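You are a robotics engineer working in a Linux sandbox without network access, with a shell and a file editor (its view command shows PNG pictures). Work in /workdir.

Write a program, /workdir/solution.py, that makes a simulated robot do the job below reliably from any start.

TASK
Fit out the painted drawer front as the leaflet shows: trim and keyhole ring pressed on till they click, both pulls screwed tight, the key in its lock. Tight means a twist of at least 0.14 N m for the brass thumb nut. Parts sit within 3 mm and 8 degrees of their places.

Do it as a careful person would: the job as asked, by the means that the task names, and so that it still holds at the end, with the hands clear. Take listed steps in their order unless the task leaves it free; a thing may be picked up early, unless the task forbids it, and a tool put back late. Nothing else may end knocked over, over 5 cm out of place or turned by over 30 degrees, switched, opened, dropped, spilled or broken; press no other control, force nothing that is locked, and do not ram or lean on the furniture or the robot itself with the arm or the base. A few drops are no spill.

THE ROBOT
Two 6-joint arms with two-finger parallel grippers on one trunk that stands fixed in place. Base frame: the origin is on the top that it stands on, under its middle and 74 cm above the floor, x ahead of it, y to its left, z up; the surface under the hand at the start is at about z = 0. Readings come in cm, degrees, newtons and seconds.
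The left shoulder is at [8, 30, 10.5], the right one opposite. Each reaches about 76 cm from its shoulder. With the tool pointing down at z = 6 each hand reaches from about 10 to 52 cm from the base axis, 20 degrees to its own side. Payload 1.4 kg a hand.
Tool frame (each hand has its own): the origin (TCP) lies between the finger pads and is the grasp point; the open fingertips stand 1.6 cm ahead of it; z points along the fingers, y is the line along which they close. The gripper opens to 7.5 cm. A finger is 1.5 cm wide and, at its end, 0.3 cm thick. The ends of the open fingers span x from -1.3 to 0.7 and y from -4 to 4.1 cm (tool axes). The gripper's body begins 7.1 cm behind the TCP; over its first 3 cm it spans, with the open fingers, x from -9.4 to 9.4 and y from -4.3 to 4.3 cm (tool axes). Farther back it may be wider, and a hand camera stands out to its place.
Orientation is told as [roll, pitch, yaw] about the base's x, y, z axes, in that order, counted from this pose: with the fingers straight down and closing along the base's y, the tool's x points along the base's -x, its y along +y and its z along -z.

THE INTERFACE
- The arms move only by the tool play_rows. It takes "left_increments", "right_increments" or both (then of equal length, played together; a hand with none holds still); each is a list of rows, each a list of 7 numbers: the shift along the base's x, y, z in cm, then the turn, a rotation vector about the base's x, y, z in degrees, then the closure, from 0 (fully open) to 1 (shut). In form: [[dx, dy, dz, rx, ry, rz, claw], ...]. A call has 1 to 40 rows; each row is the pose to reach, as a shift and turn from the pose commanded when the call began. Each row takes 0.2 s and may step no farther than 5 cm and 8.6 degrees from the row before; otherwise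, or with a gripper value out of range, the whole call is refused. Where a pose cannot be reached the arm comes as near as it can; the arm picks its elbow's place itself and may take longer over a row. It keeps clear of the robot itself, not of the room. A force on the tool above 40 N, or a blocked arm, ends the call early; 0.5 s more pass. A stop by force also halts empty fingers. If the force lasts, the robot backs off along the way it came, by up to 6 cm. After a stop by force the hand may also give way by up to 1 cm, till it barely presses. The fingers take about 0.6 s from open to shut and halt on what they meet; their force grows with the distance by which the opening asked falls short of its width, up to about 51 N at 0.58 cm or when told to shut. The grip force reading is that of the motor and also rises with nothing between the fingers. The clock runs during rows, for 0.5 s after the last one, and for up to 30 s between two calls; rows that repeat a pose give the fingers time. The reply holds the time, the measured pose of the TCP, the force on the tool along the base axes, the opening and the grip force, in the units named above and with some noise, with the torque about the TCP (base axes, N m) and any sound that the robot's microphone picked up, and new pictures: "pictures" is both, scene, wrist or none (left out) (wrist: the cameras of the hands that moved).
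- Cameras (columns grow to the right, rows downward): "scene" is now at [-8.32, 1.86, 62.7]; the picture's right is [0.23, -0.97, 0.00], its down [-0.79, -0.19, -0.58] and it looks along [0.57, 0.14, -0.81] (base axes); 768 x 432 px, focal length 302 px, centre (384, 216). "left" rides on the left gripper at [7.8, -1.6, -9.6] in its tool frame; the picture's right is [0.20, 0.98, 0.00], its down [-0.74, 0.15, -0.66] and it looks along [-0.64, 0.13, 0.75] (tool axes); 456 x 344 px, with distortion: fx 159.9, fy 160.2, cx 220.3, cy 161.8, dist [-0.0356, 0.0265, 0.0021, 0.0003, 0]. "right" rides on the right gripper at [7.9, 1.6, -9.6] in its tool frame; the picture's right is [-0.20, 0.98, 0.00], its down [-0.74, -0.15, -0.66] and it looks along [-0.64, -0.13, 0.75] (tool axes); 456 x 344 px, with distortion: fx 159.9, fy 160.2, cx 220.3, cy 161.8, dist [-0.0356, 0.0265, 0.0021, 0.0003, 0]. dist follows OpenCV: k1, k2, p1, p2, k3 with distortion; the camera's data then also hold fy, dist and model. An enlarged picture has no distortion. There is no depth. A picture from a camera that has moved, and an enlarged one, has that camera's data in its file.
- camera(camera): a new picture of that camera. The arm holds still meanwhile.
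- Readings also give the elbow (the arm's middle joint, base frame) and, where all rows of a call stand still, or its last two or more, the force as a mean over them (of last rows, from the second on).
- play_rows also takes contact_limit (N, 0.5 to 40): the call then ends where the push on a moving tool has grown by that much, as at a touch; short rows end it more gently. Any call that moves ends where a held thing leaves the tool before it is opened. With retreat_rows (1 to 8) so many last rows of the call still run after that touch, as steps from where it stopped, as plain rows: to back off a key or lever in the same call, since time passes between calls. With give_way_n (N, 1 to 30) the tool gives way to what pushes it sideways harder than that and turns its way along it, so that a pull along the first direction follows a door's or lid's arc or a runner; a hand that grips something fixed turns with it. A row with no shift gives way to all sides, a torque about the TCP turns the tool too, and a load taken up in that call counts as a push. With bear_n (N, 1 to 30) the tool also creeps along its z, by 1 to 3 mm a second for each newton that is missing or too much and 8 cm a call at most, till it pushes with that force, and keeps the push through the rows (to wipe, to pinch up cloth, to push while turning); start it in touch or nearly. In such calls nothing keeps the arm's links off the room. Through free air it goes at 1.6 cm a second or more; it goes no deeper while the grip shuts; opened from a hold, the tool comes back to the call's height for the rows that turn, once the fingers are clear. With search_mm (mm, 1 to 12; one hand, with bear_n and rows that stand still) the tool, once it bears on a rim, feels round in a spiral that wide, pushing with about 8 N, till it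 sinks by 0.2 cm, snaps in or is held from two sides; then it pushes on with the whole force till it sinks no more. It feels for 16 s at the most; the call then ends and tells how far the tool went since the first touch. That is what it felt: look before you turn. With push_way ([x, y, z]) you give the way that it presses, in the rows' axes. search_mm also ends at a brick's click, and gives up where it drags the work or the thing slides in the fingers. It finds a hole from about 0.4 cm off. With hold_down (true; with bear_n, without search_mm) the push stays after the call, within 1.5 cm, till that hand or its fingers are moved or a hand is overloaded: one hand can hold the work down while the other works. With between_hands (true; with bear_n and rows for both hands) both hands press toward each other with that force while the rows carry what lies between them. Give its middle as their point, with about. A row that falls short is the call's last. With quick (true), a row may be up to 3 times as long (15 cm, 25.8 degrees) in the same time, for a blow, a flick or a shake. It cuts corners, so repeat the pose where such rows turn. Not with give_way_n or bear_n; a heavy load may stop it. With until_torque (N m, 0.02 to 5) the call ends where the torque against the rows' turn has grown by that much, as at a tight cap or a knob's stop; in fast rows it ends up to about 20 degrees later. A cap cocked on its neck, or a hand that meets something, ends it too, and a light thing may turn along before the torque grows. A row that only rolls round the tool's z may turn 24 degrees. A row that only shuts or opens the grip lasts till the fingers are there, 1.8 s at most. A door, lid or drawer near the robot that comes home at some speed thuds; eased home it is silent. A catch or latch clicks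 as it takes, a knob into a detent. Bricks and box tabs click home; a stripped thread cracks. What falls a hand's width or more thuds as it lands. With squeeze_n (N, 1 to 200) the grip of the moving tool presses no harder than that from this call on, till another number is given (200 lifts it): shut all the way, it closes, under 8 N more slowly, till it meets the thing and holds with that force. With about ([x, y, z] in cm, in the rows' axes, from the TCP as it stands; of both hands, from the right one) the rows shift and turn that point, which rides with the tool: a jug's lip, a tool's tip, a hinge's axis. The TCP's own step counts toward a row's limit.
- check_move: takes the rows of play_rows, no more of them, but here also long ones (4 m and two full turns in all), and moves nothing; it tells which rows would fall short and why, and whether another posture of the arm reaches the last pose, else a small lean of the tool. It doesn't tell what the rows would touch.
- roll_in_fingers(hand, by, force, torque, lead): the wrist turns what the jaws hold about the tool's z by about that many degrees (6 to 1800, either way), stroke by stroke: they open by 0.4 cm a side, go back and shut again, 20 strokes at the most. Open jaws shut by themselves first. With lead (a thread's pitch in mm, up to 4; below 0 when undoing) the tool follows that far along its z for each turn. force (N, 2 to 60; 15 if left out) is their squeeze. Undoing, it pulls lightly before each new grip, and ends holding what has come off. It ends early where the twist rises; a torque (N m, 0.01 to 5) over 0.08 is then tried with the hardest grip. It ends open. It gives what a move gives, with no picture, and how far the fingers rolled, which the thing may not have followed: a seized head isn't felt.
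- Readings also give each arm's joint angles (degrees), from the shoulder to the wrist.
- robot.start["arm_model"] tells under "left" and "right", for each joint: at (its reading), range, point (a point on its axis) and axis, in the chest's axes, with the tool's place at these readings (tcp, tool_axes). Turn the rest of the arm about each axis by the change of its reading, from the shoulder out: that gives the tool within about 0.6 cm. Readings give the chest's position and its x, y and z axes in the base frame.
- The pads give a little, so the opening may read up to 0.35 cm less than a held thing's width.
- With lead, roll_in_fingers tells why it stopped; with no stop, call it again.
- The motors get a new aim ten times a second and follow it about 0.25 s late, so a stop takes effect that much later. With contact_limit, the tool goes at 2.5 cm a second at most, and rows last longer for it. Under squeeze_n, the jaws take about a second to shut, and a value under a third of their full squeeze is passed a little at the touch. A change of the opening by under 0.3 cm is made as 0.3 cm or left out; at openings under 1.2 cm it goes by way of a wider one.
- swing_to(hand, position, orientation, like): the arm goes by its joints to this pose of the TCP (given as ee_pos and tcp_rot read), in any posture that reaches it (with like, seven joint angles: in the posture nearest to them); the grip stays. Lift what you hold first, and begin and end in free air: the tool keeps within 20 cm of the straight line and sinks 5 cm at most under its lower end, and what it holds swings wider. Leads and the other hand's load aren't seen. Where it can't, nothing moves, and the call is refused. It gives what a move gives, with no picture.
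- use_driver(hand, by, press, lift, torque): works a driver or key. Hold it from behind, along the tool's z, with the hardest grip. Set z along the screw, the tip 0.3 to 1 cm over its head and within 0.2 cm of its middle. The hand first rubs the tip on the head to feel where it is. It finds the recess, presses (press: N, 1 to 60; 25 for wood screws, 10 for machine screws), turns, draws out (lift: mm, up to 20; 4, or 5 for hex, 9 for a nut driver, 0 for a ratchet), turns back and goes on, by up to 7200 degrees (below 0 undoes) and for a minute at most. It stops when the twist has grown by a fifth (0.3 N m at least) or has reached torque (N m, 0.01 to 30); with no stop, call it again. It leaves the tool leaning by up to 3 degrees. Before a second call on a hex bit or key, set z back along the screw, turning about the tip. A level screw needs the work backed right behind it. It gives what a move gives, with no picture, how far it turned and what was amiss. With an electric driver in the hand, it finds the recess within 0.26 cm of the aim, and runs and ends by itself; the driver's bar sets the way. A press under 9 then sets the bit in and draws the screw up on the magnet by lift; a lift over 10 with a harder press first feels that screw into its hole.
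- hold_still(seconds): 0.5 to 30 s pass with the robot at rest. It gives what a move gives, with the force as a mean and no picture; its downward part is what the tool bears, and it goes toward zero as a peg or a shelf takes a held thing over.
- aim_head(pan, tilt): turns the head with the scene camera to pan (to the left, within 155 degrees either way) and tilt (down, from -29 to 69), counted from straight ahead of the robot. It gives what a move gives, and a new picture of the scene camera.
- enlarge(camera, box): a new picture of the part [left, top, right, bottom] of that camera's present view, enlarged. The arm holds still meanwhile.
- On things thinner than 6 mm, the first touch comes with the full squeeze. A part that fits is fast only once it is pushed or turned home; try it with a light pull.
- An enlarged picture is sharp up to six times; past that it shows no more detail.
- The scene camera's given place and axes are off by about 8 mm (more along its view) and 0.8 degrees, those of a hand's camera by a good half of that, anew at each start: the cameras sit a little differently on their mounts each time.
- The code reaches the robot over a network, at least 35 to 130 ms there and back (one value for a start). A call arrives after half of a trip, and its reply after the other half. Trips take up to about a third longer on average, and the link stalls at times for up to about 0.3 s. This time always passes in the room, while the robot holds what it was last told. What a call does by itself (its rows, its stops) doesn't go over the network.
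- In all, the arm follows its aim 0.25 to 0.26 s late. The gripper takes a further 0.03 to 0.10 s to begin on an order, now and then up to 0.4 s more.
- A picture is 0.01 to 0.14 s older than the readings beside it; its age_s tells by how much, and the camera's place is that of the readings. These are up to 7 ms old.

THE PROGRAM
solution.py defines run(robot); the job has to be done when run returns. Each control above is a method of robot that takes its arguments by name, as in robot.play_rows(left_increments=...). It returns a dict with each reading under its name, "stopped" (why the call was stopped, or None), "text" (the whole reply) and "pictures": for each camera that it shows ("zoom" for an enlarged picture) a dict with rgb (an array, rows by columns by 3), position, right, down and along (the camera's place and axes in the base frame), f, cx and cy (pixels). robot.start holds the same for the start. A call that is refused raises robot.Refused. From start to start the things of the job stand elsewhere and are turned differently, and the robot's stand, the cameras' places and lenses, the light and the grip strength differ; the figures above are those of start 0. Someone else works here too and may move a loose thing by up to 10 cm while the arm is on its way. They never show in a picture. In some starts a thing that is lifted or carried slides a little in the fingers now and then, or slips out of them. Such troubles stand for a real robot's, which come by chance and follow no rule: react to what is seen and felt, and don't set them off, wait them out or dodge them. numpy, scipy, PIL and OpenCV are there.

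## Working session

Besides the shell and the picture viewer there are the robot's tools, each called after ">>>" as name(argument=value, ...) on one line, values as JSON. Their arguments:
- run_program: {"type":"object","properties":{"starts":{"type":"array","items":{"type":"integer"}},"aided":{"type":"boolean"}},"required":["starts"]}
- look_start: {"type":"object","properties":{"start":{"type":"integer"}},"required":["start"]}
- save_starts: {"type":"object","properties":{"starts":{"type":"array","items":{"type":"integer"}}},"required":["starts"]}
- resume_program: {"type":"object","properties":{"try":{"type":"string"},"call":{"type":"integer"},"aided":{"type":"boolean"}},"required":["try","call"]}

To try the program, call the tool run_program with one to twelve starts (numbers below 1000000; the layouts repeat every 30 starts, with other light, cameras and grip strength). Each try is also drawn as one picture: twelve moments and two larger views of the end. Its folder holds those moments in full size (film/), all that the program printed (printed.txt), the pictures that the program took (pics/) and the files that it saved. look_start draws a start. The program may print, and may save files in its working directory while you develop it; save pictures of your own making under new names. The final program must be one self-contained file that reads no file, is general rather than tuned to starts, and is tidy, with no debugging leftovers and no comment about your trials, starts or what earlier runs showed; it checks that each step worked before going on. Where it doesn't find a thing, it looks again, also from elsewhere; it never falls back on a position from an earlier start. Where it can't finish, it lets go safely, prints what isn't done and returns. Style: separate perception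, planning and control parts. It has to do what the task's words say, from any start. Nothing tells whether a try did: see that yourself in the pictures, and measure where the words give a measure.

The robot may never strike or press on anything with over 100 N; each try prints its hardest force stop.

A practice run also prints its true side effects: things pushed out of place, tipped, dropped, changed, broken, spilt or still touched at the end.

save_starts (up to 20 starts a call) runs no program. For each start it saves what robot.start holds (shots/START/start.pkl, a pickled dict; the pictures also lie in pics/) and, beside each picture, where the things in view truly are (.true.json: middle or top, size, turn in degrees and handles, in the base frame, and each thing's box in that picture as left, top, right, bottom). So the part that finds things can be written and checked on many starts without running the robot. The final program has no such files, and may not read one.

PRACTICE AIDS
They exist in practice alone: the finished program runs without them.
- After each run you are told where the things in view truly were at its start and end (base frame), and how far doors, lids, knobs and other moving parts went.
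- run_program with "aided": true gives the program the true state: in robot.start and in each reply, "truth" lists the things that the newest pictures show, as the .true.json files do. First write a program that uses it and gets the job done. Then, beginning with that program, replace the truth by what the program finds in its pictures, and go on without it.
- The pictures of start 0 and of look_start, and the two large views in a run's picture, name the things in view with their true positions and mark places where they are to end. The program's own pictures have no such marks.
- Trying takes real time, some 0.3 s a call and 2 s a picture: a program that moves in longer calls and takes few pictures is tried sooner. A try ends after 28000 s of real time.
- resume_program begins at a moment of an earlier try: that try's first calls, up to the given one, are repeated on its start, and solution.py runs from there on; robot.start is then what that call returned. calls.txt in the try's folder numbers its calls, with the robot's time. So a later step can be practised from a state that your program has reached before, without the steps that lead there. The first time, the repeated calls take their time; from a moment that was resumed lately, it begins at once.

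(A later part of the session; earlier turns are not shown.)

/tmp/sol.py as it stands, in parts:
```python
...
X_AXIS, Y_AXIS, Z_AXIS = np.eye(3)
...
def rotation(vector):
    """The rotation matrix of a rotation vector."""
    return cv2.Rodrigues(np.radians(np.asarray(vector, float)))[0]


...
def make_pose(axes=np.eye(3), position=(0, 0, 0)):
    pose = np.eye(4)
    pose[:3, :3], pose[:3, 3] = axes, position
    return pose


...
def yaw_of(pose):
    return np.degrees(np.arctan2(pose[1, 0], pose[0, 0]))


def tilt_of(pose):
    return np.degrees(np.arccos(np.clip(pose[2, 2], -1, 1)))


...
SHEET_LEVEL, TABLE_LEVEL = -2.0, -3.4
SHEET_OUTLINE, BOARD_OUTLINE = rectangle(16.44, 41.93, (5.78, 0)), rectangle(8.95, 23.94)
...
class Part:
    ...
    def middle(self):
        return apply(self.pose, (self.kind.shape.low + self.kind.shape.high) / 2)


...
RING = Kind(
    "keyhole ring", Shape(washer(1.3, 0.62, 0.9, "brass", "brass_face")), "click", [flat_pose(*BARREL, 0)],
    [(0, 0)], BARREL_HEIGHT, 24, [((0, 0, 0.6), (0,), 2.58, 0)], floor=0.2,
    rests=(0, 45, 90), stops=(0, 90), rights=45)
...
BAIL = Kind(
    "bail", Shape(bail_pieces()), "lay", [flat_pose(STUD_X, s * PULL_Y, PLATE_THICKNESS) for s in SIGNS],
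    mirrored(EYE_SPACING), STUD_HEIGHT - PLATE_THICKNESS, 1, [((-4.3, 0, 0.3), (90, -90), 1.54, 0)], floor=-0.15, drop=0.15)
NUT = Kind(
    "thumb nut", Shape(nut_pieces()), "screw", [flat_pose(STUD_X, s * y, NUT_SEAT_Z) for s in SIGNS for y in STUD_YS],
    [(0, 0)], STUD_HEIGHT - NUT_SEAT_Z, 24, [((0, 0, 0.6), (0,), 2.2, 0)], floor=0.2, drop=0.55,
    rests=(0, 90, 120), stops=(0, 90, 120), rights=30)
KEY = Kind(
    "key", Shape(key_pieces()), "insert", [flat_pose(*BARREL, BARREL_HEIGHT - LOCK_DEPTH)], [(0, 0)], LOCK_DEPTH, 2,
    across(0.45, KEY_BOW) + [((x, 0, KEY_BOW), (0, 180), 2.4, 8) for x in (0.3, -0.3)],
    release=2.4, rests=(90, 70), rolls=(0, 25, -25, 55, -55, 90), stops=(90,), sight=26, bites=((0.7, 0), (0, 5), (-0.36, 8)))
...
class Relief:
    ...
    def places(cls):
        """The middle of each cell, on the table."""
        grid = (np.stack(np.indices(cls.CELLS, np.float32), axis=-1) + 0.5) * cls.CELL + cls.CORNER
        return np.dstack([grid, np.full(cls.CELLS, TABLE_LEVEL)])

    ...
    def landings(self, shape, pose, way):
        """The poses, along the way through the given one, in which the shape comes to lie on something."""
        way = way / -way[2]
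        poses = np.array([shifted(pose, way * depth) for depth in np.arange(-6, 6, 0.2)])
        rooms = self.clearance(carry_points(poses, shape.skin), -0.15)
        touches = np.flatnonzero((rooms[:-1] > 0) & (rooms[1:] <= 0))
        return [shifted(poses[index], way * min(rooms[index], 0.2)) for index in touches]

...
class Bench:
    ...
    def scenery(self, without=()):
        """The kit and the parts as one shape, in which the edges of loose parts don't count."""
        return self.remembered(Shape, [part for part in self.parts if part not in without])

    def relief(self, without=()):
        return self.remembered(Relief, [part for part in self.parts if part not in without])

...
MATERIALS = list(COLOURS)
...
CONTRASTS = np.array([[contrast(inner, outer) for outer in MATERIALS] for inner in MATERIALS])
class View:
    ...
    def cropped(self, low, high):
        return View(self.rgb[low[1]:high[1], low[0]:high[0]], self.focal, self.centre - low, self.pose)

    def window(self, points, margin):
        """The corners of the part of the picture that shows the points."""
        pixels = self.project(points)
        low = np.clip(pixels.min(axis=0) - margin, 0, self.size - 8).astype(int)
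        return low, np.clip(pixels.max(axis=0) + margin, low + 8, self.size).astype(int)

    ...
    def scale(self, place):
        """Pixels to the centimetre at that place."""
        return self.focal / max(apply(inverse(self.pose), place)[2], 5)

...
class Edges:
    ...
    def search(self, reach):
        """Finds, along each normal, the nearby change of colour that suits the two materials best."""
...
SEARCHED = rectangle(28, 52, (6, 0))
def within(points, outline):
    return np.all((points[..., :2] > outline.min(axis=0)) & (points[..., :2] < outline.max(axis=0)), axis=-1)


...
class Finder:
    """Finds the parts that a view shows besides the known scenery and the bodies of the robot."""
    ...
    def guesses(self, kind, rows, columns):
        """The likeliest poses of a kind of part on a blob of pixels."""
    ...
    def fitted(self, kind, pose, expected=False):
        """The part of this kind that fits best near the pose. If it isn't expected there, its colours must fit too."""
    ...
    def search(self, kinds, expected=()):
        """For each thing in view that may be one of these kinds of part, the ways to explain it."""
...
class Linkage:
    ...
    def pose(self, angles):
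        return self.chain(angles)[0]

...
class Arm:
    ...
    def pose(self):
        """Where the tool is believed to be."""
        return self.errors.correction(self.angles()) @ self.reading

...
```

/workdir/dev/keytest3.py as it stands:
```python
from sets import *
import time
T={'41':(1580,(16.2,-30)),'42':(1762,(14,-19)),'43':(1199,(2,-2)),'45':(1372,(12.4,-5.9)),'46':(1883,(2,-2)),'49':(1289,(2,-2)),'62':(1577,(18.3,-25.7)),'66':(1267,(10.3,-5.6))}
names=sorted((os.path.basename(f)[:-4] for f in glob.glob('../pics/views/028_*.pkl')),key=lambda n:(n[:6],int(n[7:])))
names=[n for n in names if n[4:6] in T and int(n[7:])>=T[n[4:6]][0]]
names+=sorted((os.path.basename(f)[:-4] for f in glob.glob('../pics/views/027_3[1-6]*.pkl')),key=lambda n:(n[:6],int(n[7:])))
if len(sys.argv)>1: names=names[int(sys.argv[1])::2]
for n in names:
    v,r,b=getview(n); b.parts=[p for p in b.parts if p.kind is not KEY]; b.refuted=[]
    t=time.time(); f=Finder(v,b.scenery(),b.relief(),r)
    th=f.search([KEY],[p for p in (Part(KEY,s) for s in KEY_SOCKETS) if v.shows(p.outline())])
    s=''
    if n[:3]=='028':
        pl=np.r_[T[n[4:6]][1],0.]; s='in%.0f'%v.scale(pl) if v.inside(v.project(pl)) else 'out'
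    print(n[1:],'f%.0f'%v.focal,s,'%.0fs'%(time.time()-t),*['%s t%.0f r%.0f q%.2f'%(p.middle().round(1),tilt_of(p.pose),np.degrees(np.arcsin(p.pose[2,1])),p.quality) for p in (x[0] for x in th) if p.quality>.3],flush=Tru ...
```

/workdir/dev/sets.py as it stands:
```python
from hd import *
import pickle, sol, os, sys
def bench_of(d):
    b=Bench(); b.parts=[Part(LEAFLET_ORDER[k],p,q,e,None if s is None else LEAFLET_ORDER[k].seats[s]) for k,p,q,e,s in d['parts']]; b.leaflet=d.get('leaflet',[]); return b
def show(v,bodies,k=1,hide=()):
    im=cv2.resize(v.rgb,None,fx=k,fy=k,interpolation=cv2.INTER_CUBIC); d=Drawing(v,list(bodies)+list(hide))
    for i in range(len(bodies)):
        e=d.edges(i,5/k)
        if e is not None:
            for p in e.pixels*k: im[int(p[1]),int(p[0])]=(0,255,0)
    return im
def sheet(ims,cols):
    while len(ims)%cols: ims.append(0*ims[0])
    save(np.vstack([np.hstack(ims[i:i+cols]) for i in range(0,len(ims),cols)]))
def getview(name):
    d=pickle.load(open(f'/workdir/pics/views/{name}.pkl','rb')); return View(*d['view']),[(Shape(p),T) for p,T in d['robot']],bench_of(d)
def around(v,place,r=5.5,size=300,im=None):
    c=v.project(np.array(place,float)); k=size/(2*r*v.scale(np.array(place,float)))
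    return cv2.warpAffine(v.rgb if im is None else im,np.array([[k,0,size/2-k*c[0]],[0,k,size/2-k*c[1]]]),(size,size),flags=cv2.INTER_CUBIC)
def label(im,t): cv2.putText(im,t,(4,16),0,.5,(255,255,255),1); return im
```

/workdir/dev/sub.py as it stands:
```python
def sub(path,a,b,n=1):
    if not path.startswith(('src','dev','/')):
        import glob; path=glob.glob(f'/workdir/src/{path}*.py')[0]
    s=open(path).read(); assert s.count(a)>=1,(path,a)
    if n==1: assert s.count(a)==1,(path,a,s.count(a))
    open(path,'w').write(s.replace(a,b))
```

View /workdir/pics/o.png

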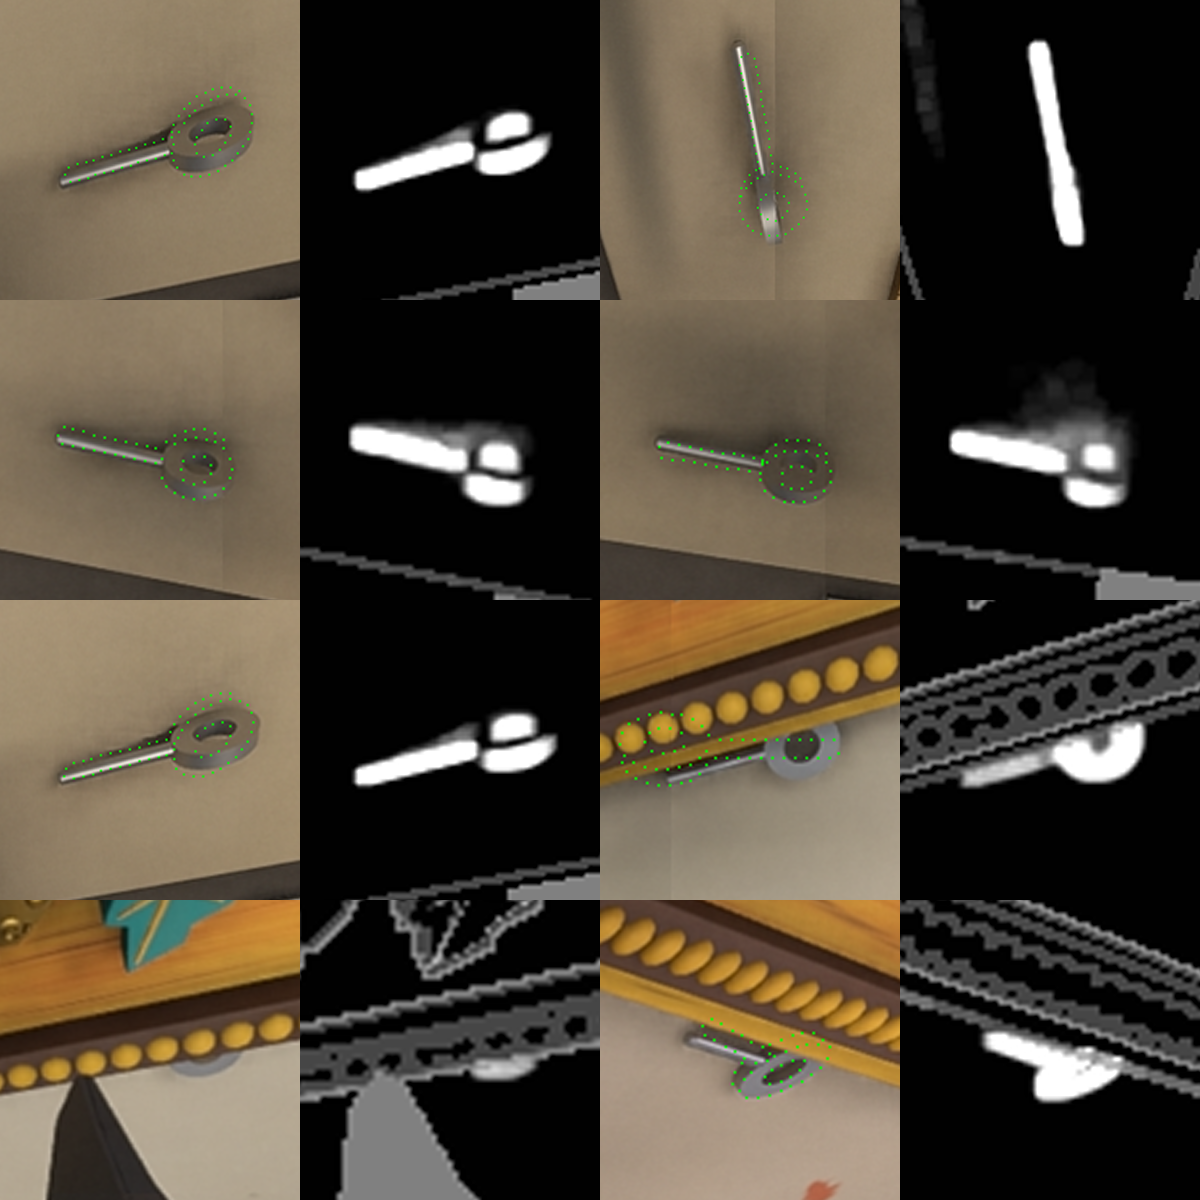

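```bash
cd /workdir/dev && cat > e.py <<'E'
from sub import sub
sub('p35','''    """Only on and at the board is there anything that would hold the key up."""
    lies_flat = abs(pose[2, 0]) > 0.97 and pose[2, 3] < SHEET_LEVEL + 1
    return within(pose[:3, 3], SEARCHED) and (kind is not KEY or lies_flat or within(pose[:3, 3], BOARD_OUTLINE * [1.3, 1.1]))
''','''    """Away from the board, the key lies flat or stands on the rim of its bow."""
    unpropped = pose[2, 3] < SHEET_LEVEL + 1 and (abs(pose[2, 0]) > 0.93 or abs(pose[2, 0]) < 0.2 and pose[2, 2] > 0.1)
    return within(pose[:3, 3], SEARCHED) and (kind is not KEY or unpropped or within(pose[:3, 3], BOARD_OUTLINE * [1.3, 1.1]))
''')
sub('p27','rests=(90, 70)','rests=(90, 75)')
sub('p90','ATTEMPTS = 14','ATTEMPTS = 20')
E
python3 e.py; cat > /tmp/kt3.sh <<'E'
cd /workdir/dev; (timeout 560 python3 keytest3.py 0 > /tmp/k0.txt 2>&1 &) ; sleep 3; timeout 560 python3 keytest3.py 1 > /tmp/k1.txt 2>&1; sleep 10; sort /tmp/k0.txt /tmp/k1.txt | grep -v "out [0-9]*s$" | sed 's/\[ *0\.[34] *-\?0\. *1\.[0-9]\] t[0-9] r-\?[0-9]/LOCK/; s/\[ 20\.[23] -38\.[56]   0\.9\] t[0-9] r-\?[0-9]/HOLDER/' | grep -v "^27.*s$" | grep -v "^27.*s HOLDER q....$"
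E
bash /tmp/kt3.sh | grep -v "^28_62\|^28_42\|^28_45" | sed 's/LOCK q....//'
```

```text
27_31@55 f320  2s [ 23.6 -47.2  -3.1] t91 r-1 q0.79
27_31@63 f867  4s [-16.7  50.2  -2.5] t74 r73 q0.43 [ 23.6 -47.1  -3.2] t91 r-0 q0.82
27_31@69 f320  2s [ 23.6 -47.2  -3.1] t91 r-1 q0.78
27_31@75 f320  2s [ 23.6 -47.1  -3.2] t91 r-0 q0.78
27_31@81 f320  2s [ 23.7 -47.2  -3.2] t90 r0 q0.92
27_31@88 f320  1s [ 23.2 -47.   -2.6] t81 r80 q0.37
27_32@115 f320  2s [ 3.2 -3.9  0.3] t89 r1 q0.83 
27_32@56 f320  3s [ 7.  -2.3  0.2] t91 r1 q0.86 [ 0.5 -0.   1.9] t2 r0 q0.35
27_32@60 f648  2s [ 6.9 -2.3  0.2] t90 r-0 q0.73
27_32@80 f745  3s [ 4.9 -6.9  0.4] t90 r5 q0.83
27_32@95 f320  4s [ 3.8 -4.3  0.3] t91 r0 q0.85 
27_33@55 f320  2s [ 4.2 -1.2  0.2] t90 r-1 q0.82 
27_35@171 f320  1s 
27_35@196 f320  2s [-22.3  -7.3  -3. ] t90 r-0 q0.34 [-20.1 -12.3  -2.6] t80 r79 q0.63 
27_36@139 f320  1s [ 17.5 -20.9  -1.1] t74 r72 q0.45
27_36@147 f945  5s [ 17.5 -20.8  -1.2] t74 r74 q0.46
27_36@153 f320  2s [ 17.4 -21.   -1.2] t74 r74 q0.40
27_36@160 f320  2s [ 17.6 -20.7  -1.1] t69 r69 q0.69
27_36@168 f320  2s [ 17.4 -20.9  -1.1] t74 r74 q0.49
28_41@1580 f320 in18 2s [ 16.2 -30.   -1.2] t74 r74 q0.37
28_41@1583 f809 in50 1s
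28_41@1587 f320 in20 2s [ 16.2 -30.1  -1.2] t75 r75 q0.48 
28_41@1595 f320 in15 2s [ 16.2 -30.   -1.2] t79 r16 q0.34
28_41@1603 f807 in11 4s [ 16.3 -30.   -1.2] t78 r78 q0.40
28_41@1609 f320 in14 1s [ 16.1 -30.   -1.1] t75 r75 q0.38
28_41@1615 f320 in17 2s [ 16.2 -30.   -1.2] t75 r75 q0.43
28_43@1199 f320 in15 3s [ 2.2 -2.3  1.1] t91 r-62 q0.67 
28_43@1203 f949 in50 3s
28_43@1207 f320 in17 3s [ 2.1 -2.7  1.8] t62 r-52 q0.74 
28_43@1215 f320 in14 3s [ 2.6 -2.9  1.2] t78 r69 q0.78 
28_43@1223 f320 in13 2s [ 1.9 -2.   1.6] t91 r-65 q0.72 
28_43@1226 f952 in47 3s
28_43@1230 f320 in16 2s [ 2.4 -2.8  1.2] t89 r-62 q0.67 
28_43@1238 f320 in14 2s [ 2.2 -2.3  1.1] t94 r-62 q0.76 
28_43@1241 f757 in41 3s [ 1.9 -1.9  1.5] t89 r-63 q0.65 
28_43@1245 f320 in18 2s [ 2.3 -2.4  1.1] t92 r-62 q0.76 
28_43@1249 f752 in37 2s [ 2.2 -2.4  1.5] t90 r-63 q0.76
28_43@1257 f320 in14 3s [ 2.2 -2.8  1.3] t85 r-63 q0.50 
28_46@1883 f320 in15 3s [0.3 1.5 1.9] t68 r50 q0.37
28_46@1889 f779 in11 5s [-18.7  50.3  -2.5] t76 r76 q0.33 [0.6 2.5 1.8] t72 r55 q0.48
28_46@1895 f320 in12 3s [-21.   22.   -2.5] t76 r76 q0.31 
28_46@1902 f320 in16 3s [0.4 2.5 1.9] t68 r68 q0.56
28_46@1908 f320 in14 3s [0.3 2.5 1.8] t69 r69 q0.41 
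28_46@1915 f320 out 3s [0.3 2.3 1.9] t70 r70 q0.70
28_49@1289 f320 in14 3s [ 0.3 -2.3  1.9] t70 r70 q0.63
28_49@1294 f947 in49 2s
28_49@1298 f320 in17 4s 
28_49@1307 f320 in13 4s [ 0.3 -2.4  1.9] t72 r72 q0.39 
28_49@1315 f955 in13 5s [-3.5 31.7 -1.1] t73 r73 q0.42 [ 1.4 37.3 -1.2] t80 r80 q0.38 [ 0.4 -2.4  1.9] t72 r72 q0.42
28_66@1267 f320 in14 3s [10.2 -5.6 -1.7] t90 r-0 q0.38
28_66@1275 f1013 in13 4s
28_66@1281 f320 in14 3s
28_66@1287 f320 in12 1s
28_66@1300 f320 in13 2s [10.1 -5.6 -1.8] t90 r0 q0.42
28_66@1306 f320 in12 3s
28_66@1313 f320 in12 1s
```

```bash
cd /workdir/dev && cat > t.py <<'E'
from sets import *
import sol
ims=[]
for name,place in [('028_41@708',(0,16,.5)),('028_41@744',(0,16,.5)),('028_45@699',(4.9,22.2,2)),('028_45@1058',(4.9,22.2,2)),('028_46@1036',(4.3,-8.5,1)),('028_46@1047',(4.3,-8.5,1)),('028_62@920',(4.7,14.2,1)),('028_62@1256',(4.7,14.2,1))]:
    v,robot,b=getview(name)
    f=Finder(v,b.scenery(),b.relief(),robot)
    o=np.dstack([(f.odds[0]*127+128).astype('u1')]*3)
    ims.append(label(around(v,place,6,330),name+' %.0f'%v.scale(np.array(place,float)))); ims.append(around(f.coarse,place,6,330,o))
sheet(ims,4)
E
python3 t.py
```

```text
(no output)
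```

View /workdir/pics/o.png

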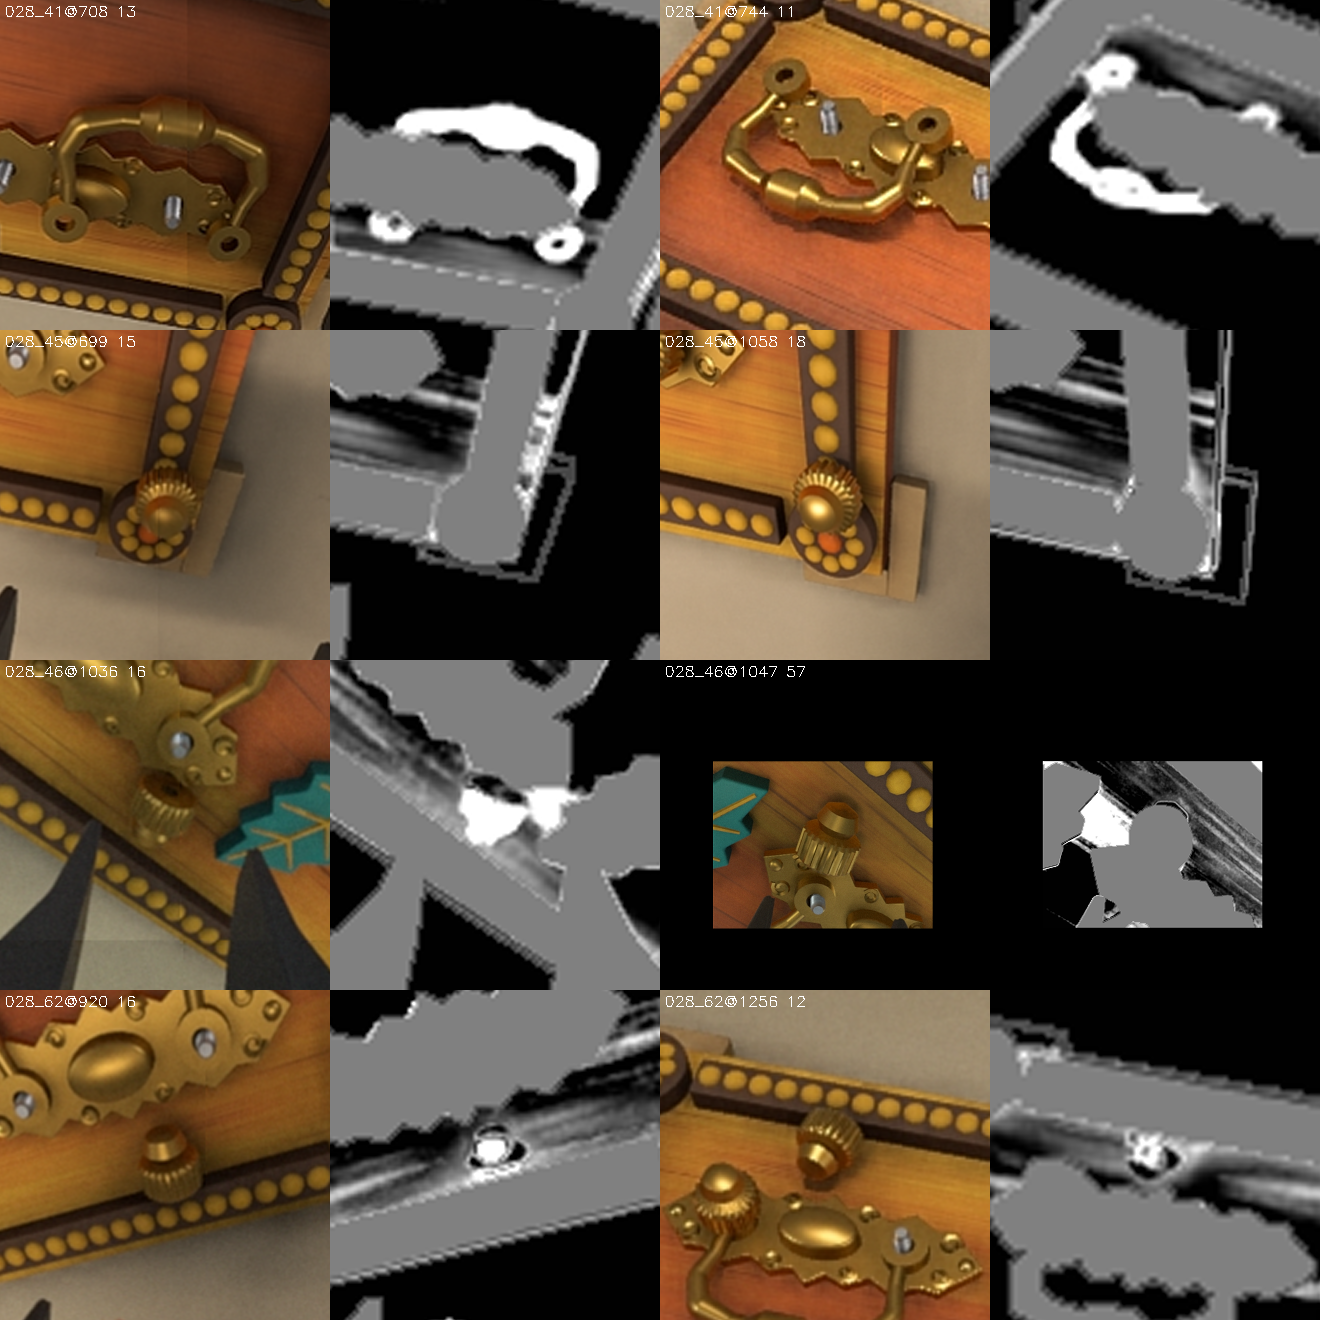

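```bash
cd /workdir/dev && grep -n "def nut_pieces" -A10 ../src/p25*.py; cat > t.py <<'E'
from sets import *
import sol,time
C0=sol.CONTRASTS.copy(); B=MATERIALS.index('brass'); P=MATERIALS.index('paint')
def allfits(f,kind,place):
    out=[]; c=(kind.shape.low+kind.shape.high)/2
    for tilt in kind.rests:
        for yaw in range(0,360 if tilt%180 else 1,30):
            ax=rotation(yaw*Z_AXIS)@rotation(tilt*Y_AXIS); p=make_pose(ax,place-ax@c)
            out.append(f.fitted(kind,p,True))
    return sorted(out,key=lambda p:-p.quality)
ims=[]
for name,place in [('028_45@699',(4.9,22.2,2.4)),('028_45@1058',(4.9,22.2,2.4)),('028_46@1036',(4.3,-8.5,1.1)),('028_46@1047',(4.3,-8.5,1.1)),('028_62@920',(4.7,14.2,1.1)),('028_62@1256',(4.7,14.2,1.1))]:
    v,robot,b=getview(name); place=np.array(place); b.parts=[p for p in b.parts if p.seat is not None]
    f=Finder(v,b.scenery(),b.relief(),robot)
    for rule in (C0[B,P],-np.array([.1,.3,-.25]),np.zeros(3)):
        sol.CONTRASTS[B,P]=rule; t=time.time(); r=allfits(f,NUT,place)
        print(name,'%.0fs'%(time.time()-t),*['%s t%.0f y%.0f q%.2f'%(p.middle().round(1),tilt_of(p.pose),np.degrees(np.arctan2(p.pose[1,2],p.pose[0,2])),p.quality) for p in r[:3]])
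        w=v.cropped(*v.window(place+np.array([[-3,-3,0],[3,3,0],[-3,3,0],[3,-3,0]]),0))
        ims.append(label(around(v,place,2.5,220,show(v,[(NUT.shape,r[0].pose)])),name[4:]+' %.2f'%r[0].quality))
sheet(ims,6)
E
python3 t.py
```

```text
115:def nut_pieces():
116-    return (lathe([(1.135, 0.12), (1.135, 1.025)], "brass")
117-            + lathe([(0.795, 1.6), (0.605, 2.085)], "bore") + lathe([(0.605, 2.085), (0.12, 2.4)], "brass_face"))
118-
119-
120-def key_pieces():
121-    bow = moved(washer(1.2, 0.55, 0.5, "key_rim", "key_face"), make_pose(rotation(90 * Y_AXIS), (-0.25, 0, KEY_BOW)))
122-    shaft = lathe([(0.12, 0), (0.23, 0.15), (0.23, KEY_BOW - 1.19)], "key")
123-    return shaft + [Piece(piece.points, piece.material, piece.normal, KEY_BOW) for piece in bow]
124-
125-
028_45@699 1s [ 5.3 22.3  2.4] t3 y161 q0.74 [ 5.3 22.6  2.3] t123 y32 q0.71 [ 5.3 22.   2.5] t115 y-31 q0.70
028_45@699 1s [ 5.3 22.3  2.4] t3 y161 q0.76 [ 5.3 21.9  2.6] t113 y-32 q0.72 [ 5.1 22.7  2.5] t117 y54 q0.67
028_45@699 1s [ 5.3 22.3  2.4] t3 y157 q0.81 [ 5.3 21.9  2.6] t112 y-33 q0.74 [ 5.4 22.2  2.4] t119 y3 q0.65
028_45@1058 1s [ 5.1 22.3  2.4] t2 y-169 q0.75 [ 5.1 22.2  2.4] t119 y-31 q0.62 [ 5.  22.   2.5] t112 y-61 q0.58
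028_45@1058 1s [ 5.1 22.3  2.5] t2 y-179 q0.78 [ 5.2 22.6  2.4] t118 y11 q0.61 [ 5.  22.1  2.3] t125 y-56 q0.60
028_45@1058 1s [ 5.1 22.3  2.4] t2 y177 q0.84 [ 5.2 22.2  2.3] t125 y-31 q0.75 [ 4.7 22.4  2.1] t132 y179 q0.60
028_46@1036 1s [ 3.7 -8.7  1.1] t1 y177 q0.47 [ 4.1 -8.9  0.9] t97 y-122 q0.39 [ 4.5 -8.6  1. ] t93 y-88 q0.39
028_46@1036 1s [ 3.7 -8.7  1.1] t1 y177 q0.50 [ 3.7 -8.7  1.2] t84 y-156 q0.44 [ 3.9 -8.8  1.1] t89 y87 q0.44
028_46@1036 1s [ 4.1 -8.9  1. ] t124 y31 q0.72 [ 3.9 -8.7  1.1] t119 y72 q0.67 [ 3.6 -8.6  1.1] t118 y93 q0.65
028_46@1047 3s [ 4.2 -8.9  0.9] t94 y16 q0.50 [ 4.3 -8.9  1.1] t91 y18 q0.49 [ 4.1 -8.9  0.9] t131 y5 q0.41
028_46@1047 3s [ 4.3 -8.9  1. ] t93 y17 q0.53 [ 4.3 -8.9  1. ] t91 y18 q0.53 [ 3.7 -8.8  1.2] t5 y105 q0.43
028_46@1047 3s [ 4.3 -8.9  1. ] t93 y20 q0.61 [ 4.1 -9.   0.9] t132 y9 q0.50 [ 4.2 -8.8  1. ] t91 y7 q0.48
028_62@920 1s [ 4.7 14.3  1.2] t86 y173 q0.73 [ 4.7 14.2  1.1] t89 y169 q0.70 [ 5.3 14.1  1.1] t92 y-35 q0.49
028_62@920 1s [ 4.7 14.3  1.2] t87 y172 q0.73 [ 4.7 14.2  1.1] t88 y170 q0.69 [ 5.3 14.1  1.1] t92 y-35 q0.52
028_62@920 1s [ 4.7 14.3  1.2] t87 y172 q0.78 [ 4.7 14.3  1.2] t87 y172 q0.78 [ 5.3 14.1  1.1] t89 y-61 q0.57
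028_62@1256 1s [ 4.7 14.2  1.2] t88 y165 q0.73 [ 4.8 14.3  1.1] t90 y173 q0.69 [ 5.3 14.3  1.2] t118 y27 q0.62
028_62@1256 1s [ 4.8 14.1  1.1] t90 y162 q0.73 [ 4.7 14.3  1.1] t88 y172 q0.72 [ 5.3 14.2  1.2] t117 y26 q0.68
028_62@1256 1s [ 4.7 14.3  1.1] t88 y172 q0.76 [ 5.3 13.7  1.2] t84 y-114 q0.73 [ 4.8 14.1  1.1] t91 y161 q0.71
```

View /workdir/pics/o.png

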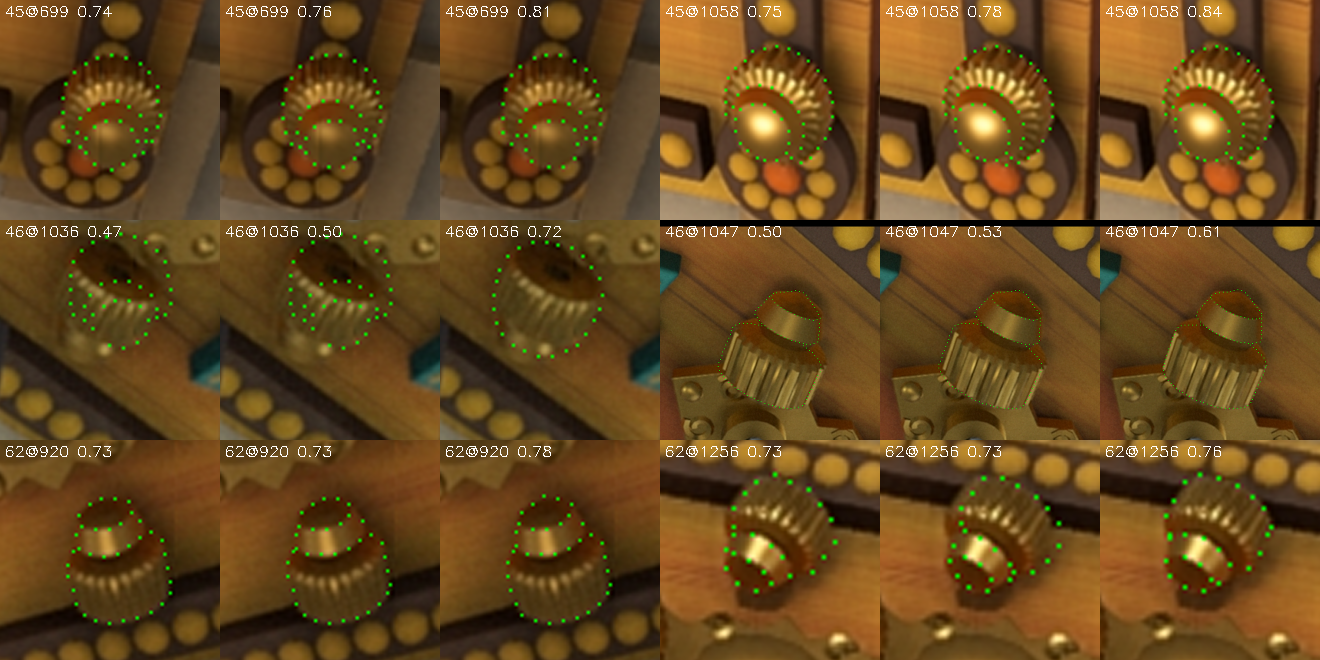

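```bash
cd /workdir/dev && cat > t.py <<'E'
from sets import *
import sol
ims=[]
for name,place,K in [('028_41@%d'%c,(0,16,0),BAIL) for c in (708,744,750,757)]+[('028_44@%d'%c,(.4,0,0),RING) for c in (764,770)]:
    v,robot,b=getview(name); b.parts=[p for p in b.parts if p.kind is not K or p.seat is not None]
    f=Finder(v,b.scenery(),b.relief(),robot)
    shown=[]
    def ex(kinds,rows,cols):
        pl=f.places[rows,cols].mean(axis=0)
        if np.linalg.norm(pl[:2]-place[:2])>K.shape.radius+1: return []
        g=sorted([x for x in f.guesses(K,rows,cols)],key=lambda g:-g[0])[:2]
        print(name,'blob',np.round(pl,1),len(rows))
        for a,r,p in g:
            L=f.relief.landings(K.shape,p,p[:3,3]-v.pose[:3,3])
            F=[f.fitted(K,l) for l in L]
            print('   %.1f %.2f t%.0f y%.0f'%(a,r,tilt_of(p),yaw_of(p)),[(x.middle().round(1).tolist(),round(tilt_of(x.pose)),round(float(x.quality),2),round(float(f.fitted(K,l,True).quality),2)) for x,l in zip(F,L)])
            if not shown and F: shown.append(F[-1].pose)
        return []
    f.explain=ex
    o=np.dstack([(f.odds[0]*127+128).astype('u1')]*3)
    f.search([K])
    r=K.shape.radius+2
    ims.append(around(v,place,r,300,show(v,[(K.shape,p) for p in shown]))); ims.append(around(f.coarse,place,r,300,o))
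sheet(ims,4)
E
python3 t.py; grep -n "def bail_pieces" -A16 ../src/p25*.py
```

```text
028_41@708 blob [-0.9 16.5  0. ] 371
   6.9 0.37 t0 y11 [([0.2, 15.5, 1.8], 5, 0.28, 0.49)]
   5.0 0.26 t0 y-4 [([0.1, 16.0, 1.7], 1, 0.2, 0.36)]
028_41@708 blob [ 3.5 19.6 -0. ] 69
028_41@744 blob [-0.9 17.2  0. ] 177
   5.8 0.33 t0 y6 [([-0.1, 15.5, 1.6], 4, 0.26, 0.55)]
   4.5 0.26 t0 y21 [([0.4, 15.6, 1.6], 1, 0.15, 0.52)]
028_41@744 blob [ 3.4 20.  -0. ] 43
028_41@750 blob [-1.  16.6  0. ] 498
   5.5 0.28 t0 y9 [([0.4, 15.4, 1.8], 3, 0.18, 0.42)]
   4.0 0.21 t0 y24 [([0.9, 15.5, 1.0], 5, 0.11, 0.52)]
028_41@750 blob [ 3.4 19.8  0. ] 91
028_41@750 blob [ 4.5 12.9  0. ] 46
028_41@757 blob [-0.3 19.2  0. ] 38
028_44@764 blob [ 1.6 -1.   0. ] 112
   1.8 0.44 t45 y-18 [([0.4, 0.6, 2.0], 48, 0.24, 0.42), ([0.7, 0.4, 1.5], 46, 0.24, 0.46)]
   1.6 0.32 t45 y12 [([0.1, 0.2, 1.5], 44, 0.09, 0.5)]
104:def bail_pieces():
105-    arm = np.array([(-0.7, 3.2, 0.3, 0.27), (-1.57, 3.29, 0.3, 0.28), (-2.71, 3.61, 0.3, 0.37), (-3.8, 3.1, 0.3, 0.465),
106-                    (-4.16, 1.95, 0.3, 0.385), (-4.3, 1.16, 0.3, 0.385)])
107-    knuckle = lathe([(0.46, -1.17), (0.77, -0.68), (0.77, 0.68), (0.46, 1.17)], "brass")
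108-    pieces = moved(knuckle, make_pose(rotation(90 * X_AXIS), (-4.3, 0, 0.3)))
109-    for s in SIGNS:
110-        eye = washer(0.85, 0.36, EYE_THICKNESS, "brass", "brass_face")
111-        pieces += tube(arm * [1, s, 1, 1], "brass") + moved(eye, flat_pose(0, s * EYE_SPACING, 0))
112-    return pieces
113-
114-
115-def nut_pieces():
116-    return (lathe([(1.135, 0.12), (1.135, 1.025)], "brass")
117-            + lathe([(0.795, 1.6), (0.605, 2.085)], "bore") + lathe([(0.605, 2.085), (0.12, 2.4)], "brass_face"))
118-
119-
120-def key_pieces():
```

View /workdir/pics/o.png

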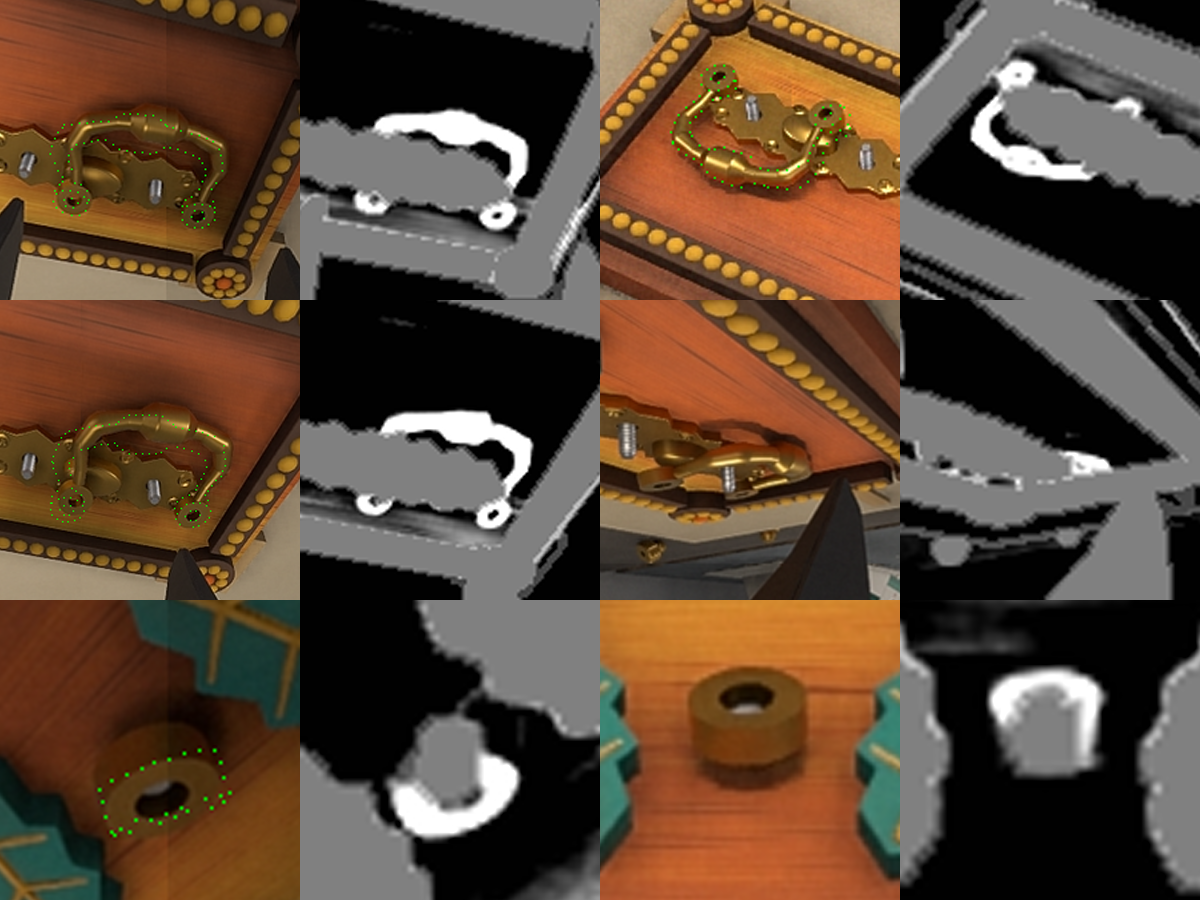

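```bash
cd /workdir/dev && cat collect.py; for s in 62 41 44; do SRC=src_028 timeout 170 python3 collect.py 028_$s 0 14 2>&1 | tail -2; done; ls ../pics/views | grep -E "028_(62|41|44)@[0-9]{1,2}\."
```

```text
"""collect.py run_start first until [key]: saves the views of all surveys of a replay to pics/views/"""
from replay import *
import pickle, drop, re
NAME,first,until=sys.argv[1],int(sys.argv[2]),int(sys.argv[3]); OUT=[]; sv=sol.survey
def survey(bench,view,robot,doubted=()):
    OUT.append(dict(name=NAME+'@%d'%CUR['r'].n,view=(view.rgb,view.focal,view.centre,view.pose.copy()),robot=[(s.pieces,T) for s,T in robot],leaflet=bench.leaflet,
      parts=[(LEAFLET_ORDER.index(p.kind),p.pose.copy(),p.quality,p.evidence,None if p.seat is None else [s is p.seat for s in p.kind.seats].index(True)) for p in bench.parts]))
    return sv(bench,view,robot,doubted)
sol.survey=survey
search=sol.Finder.search
if 'key' in sys.argv: sol.Finder.search=lambda s,kinds,*a: search(s,[KEY] if len(kinds)>1 else kinds,*a)
drop.replayed(G,'/workdir/runs/'+NAME.replace('_','_start'),CUR)
replay(NAME,until,first); print(NAME,[d['name'][7:] for d in OUT])
os.makedirs('../pics/views',exist_ok=True)
for d in OUT: pickle.dump(d,open('../pics/views/'+d['name']+'.pkl','wb'))
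    n=max(int(f.split('job_')[1][:-4]) for f in glob.glob(folder+'/job_*.pkl') if int(f.split('job_')[1][:-4])<=(first or until))
ValueError: max() iterable argument is empty
    n=max(int(f.split('job_')[1][:-4]) for f in glob.glob(folder+'/job_*.pkl') if int(f.split('job_')[1][:-4])<=(first or until))
ValueError: max() iterable argument is empty
    n=max(int(f.split('job_')[1][:-4]) for f in glob.glob(folder+'/job_*.pkl') if int(f.split('job_')[1][:-4])<=(first or until))
ValueError: max() iterable argument is empty
```

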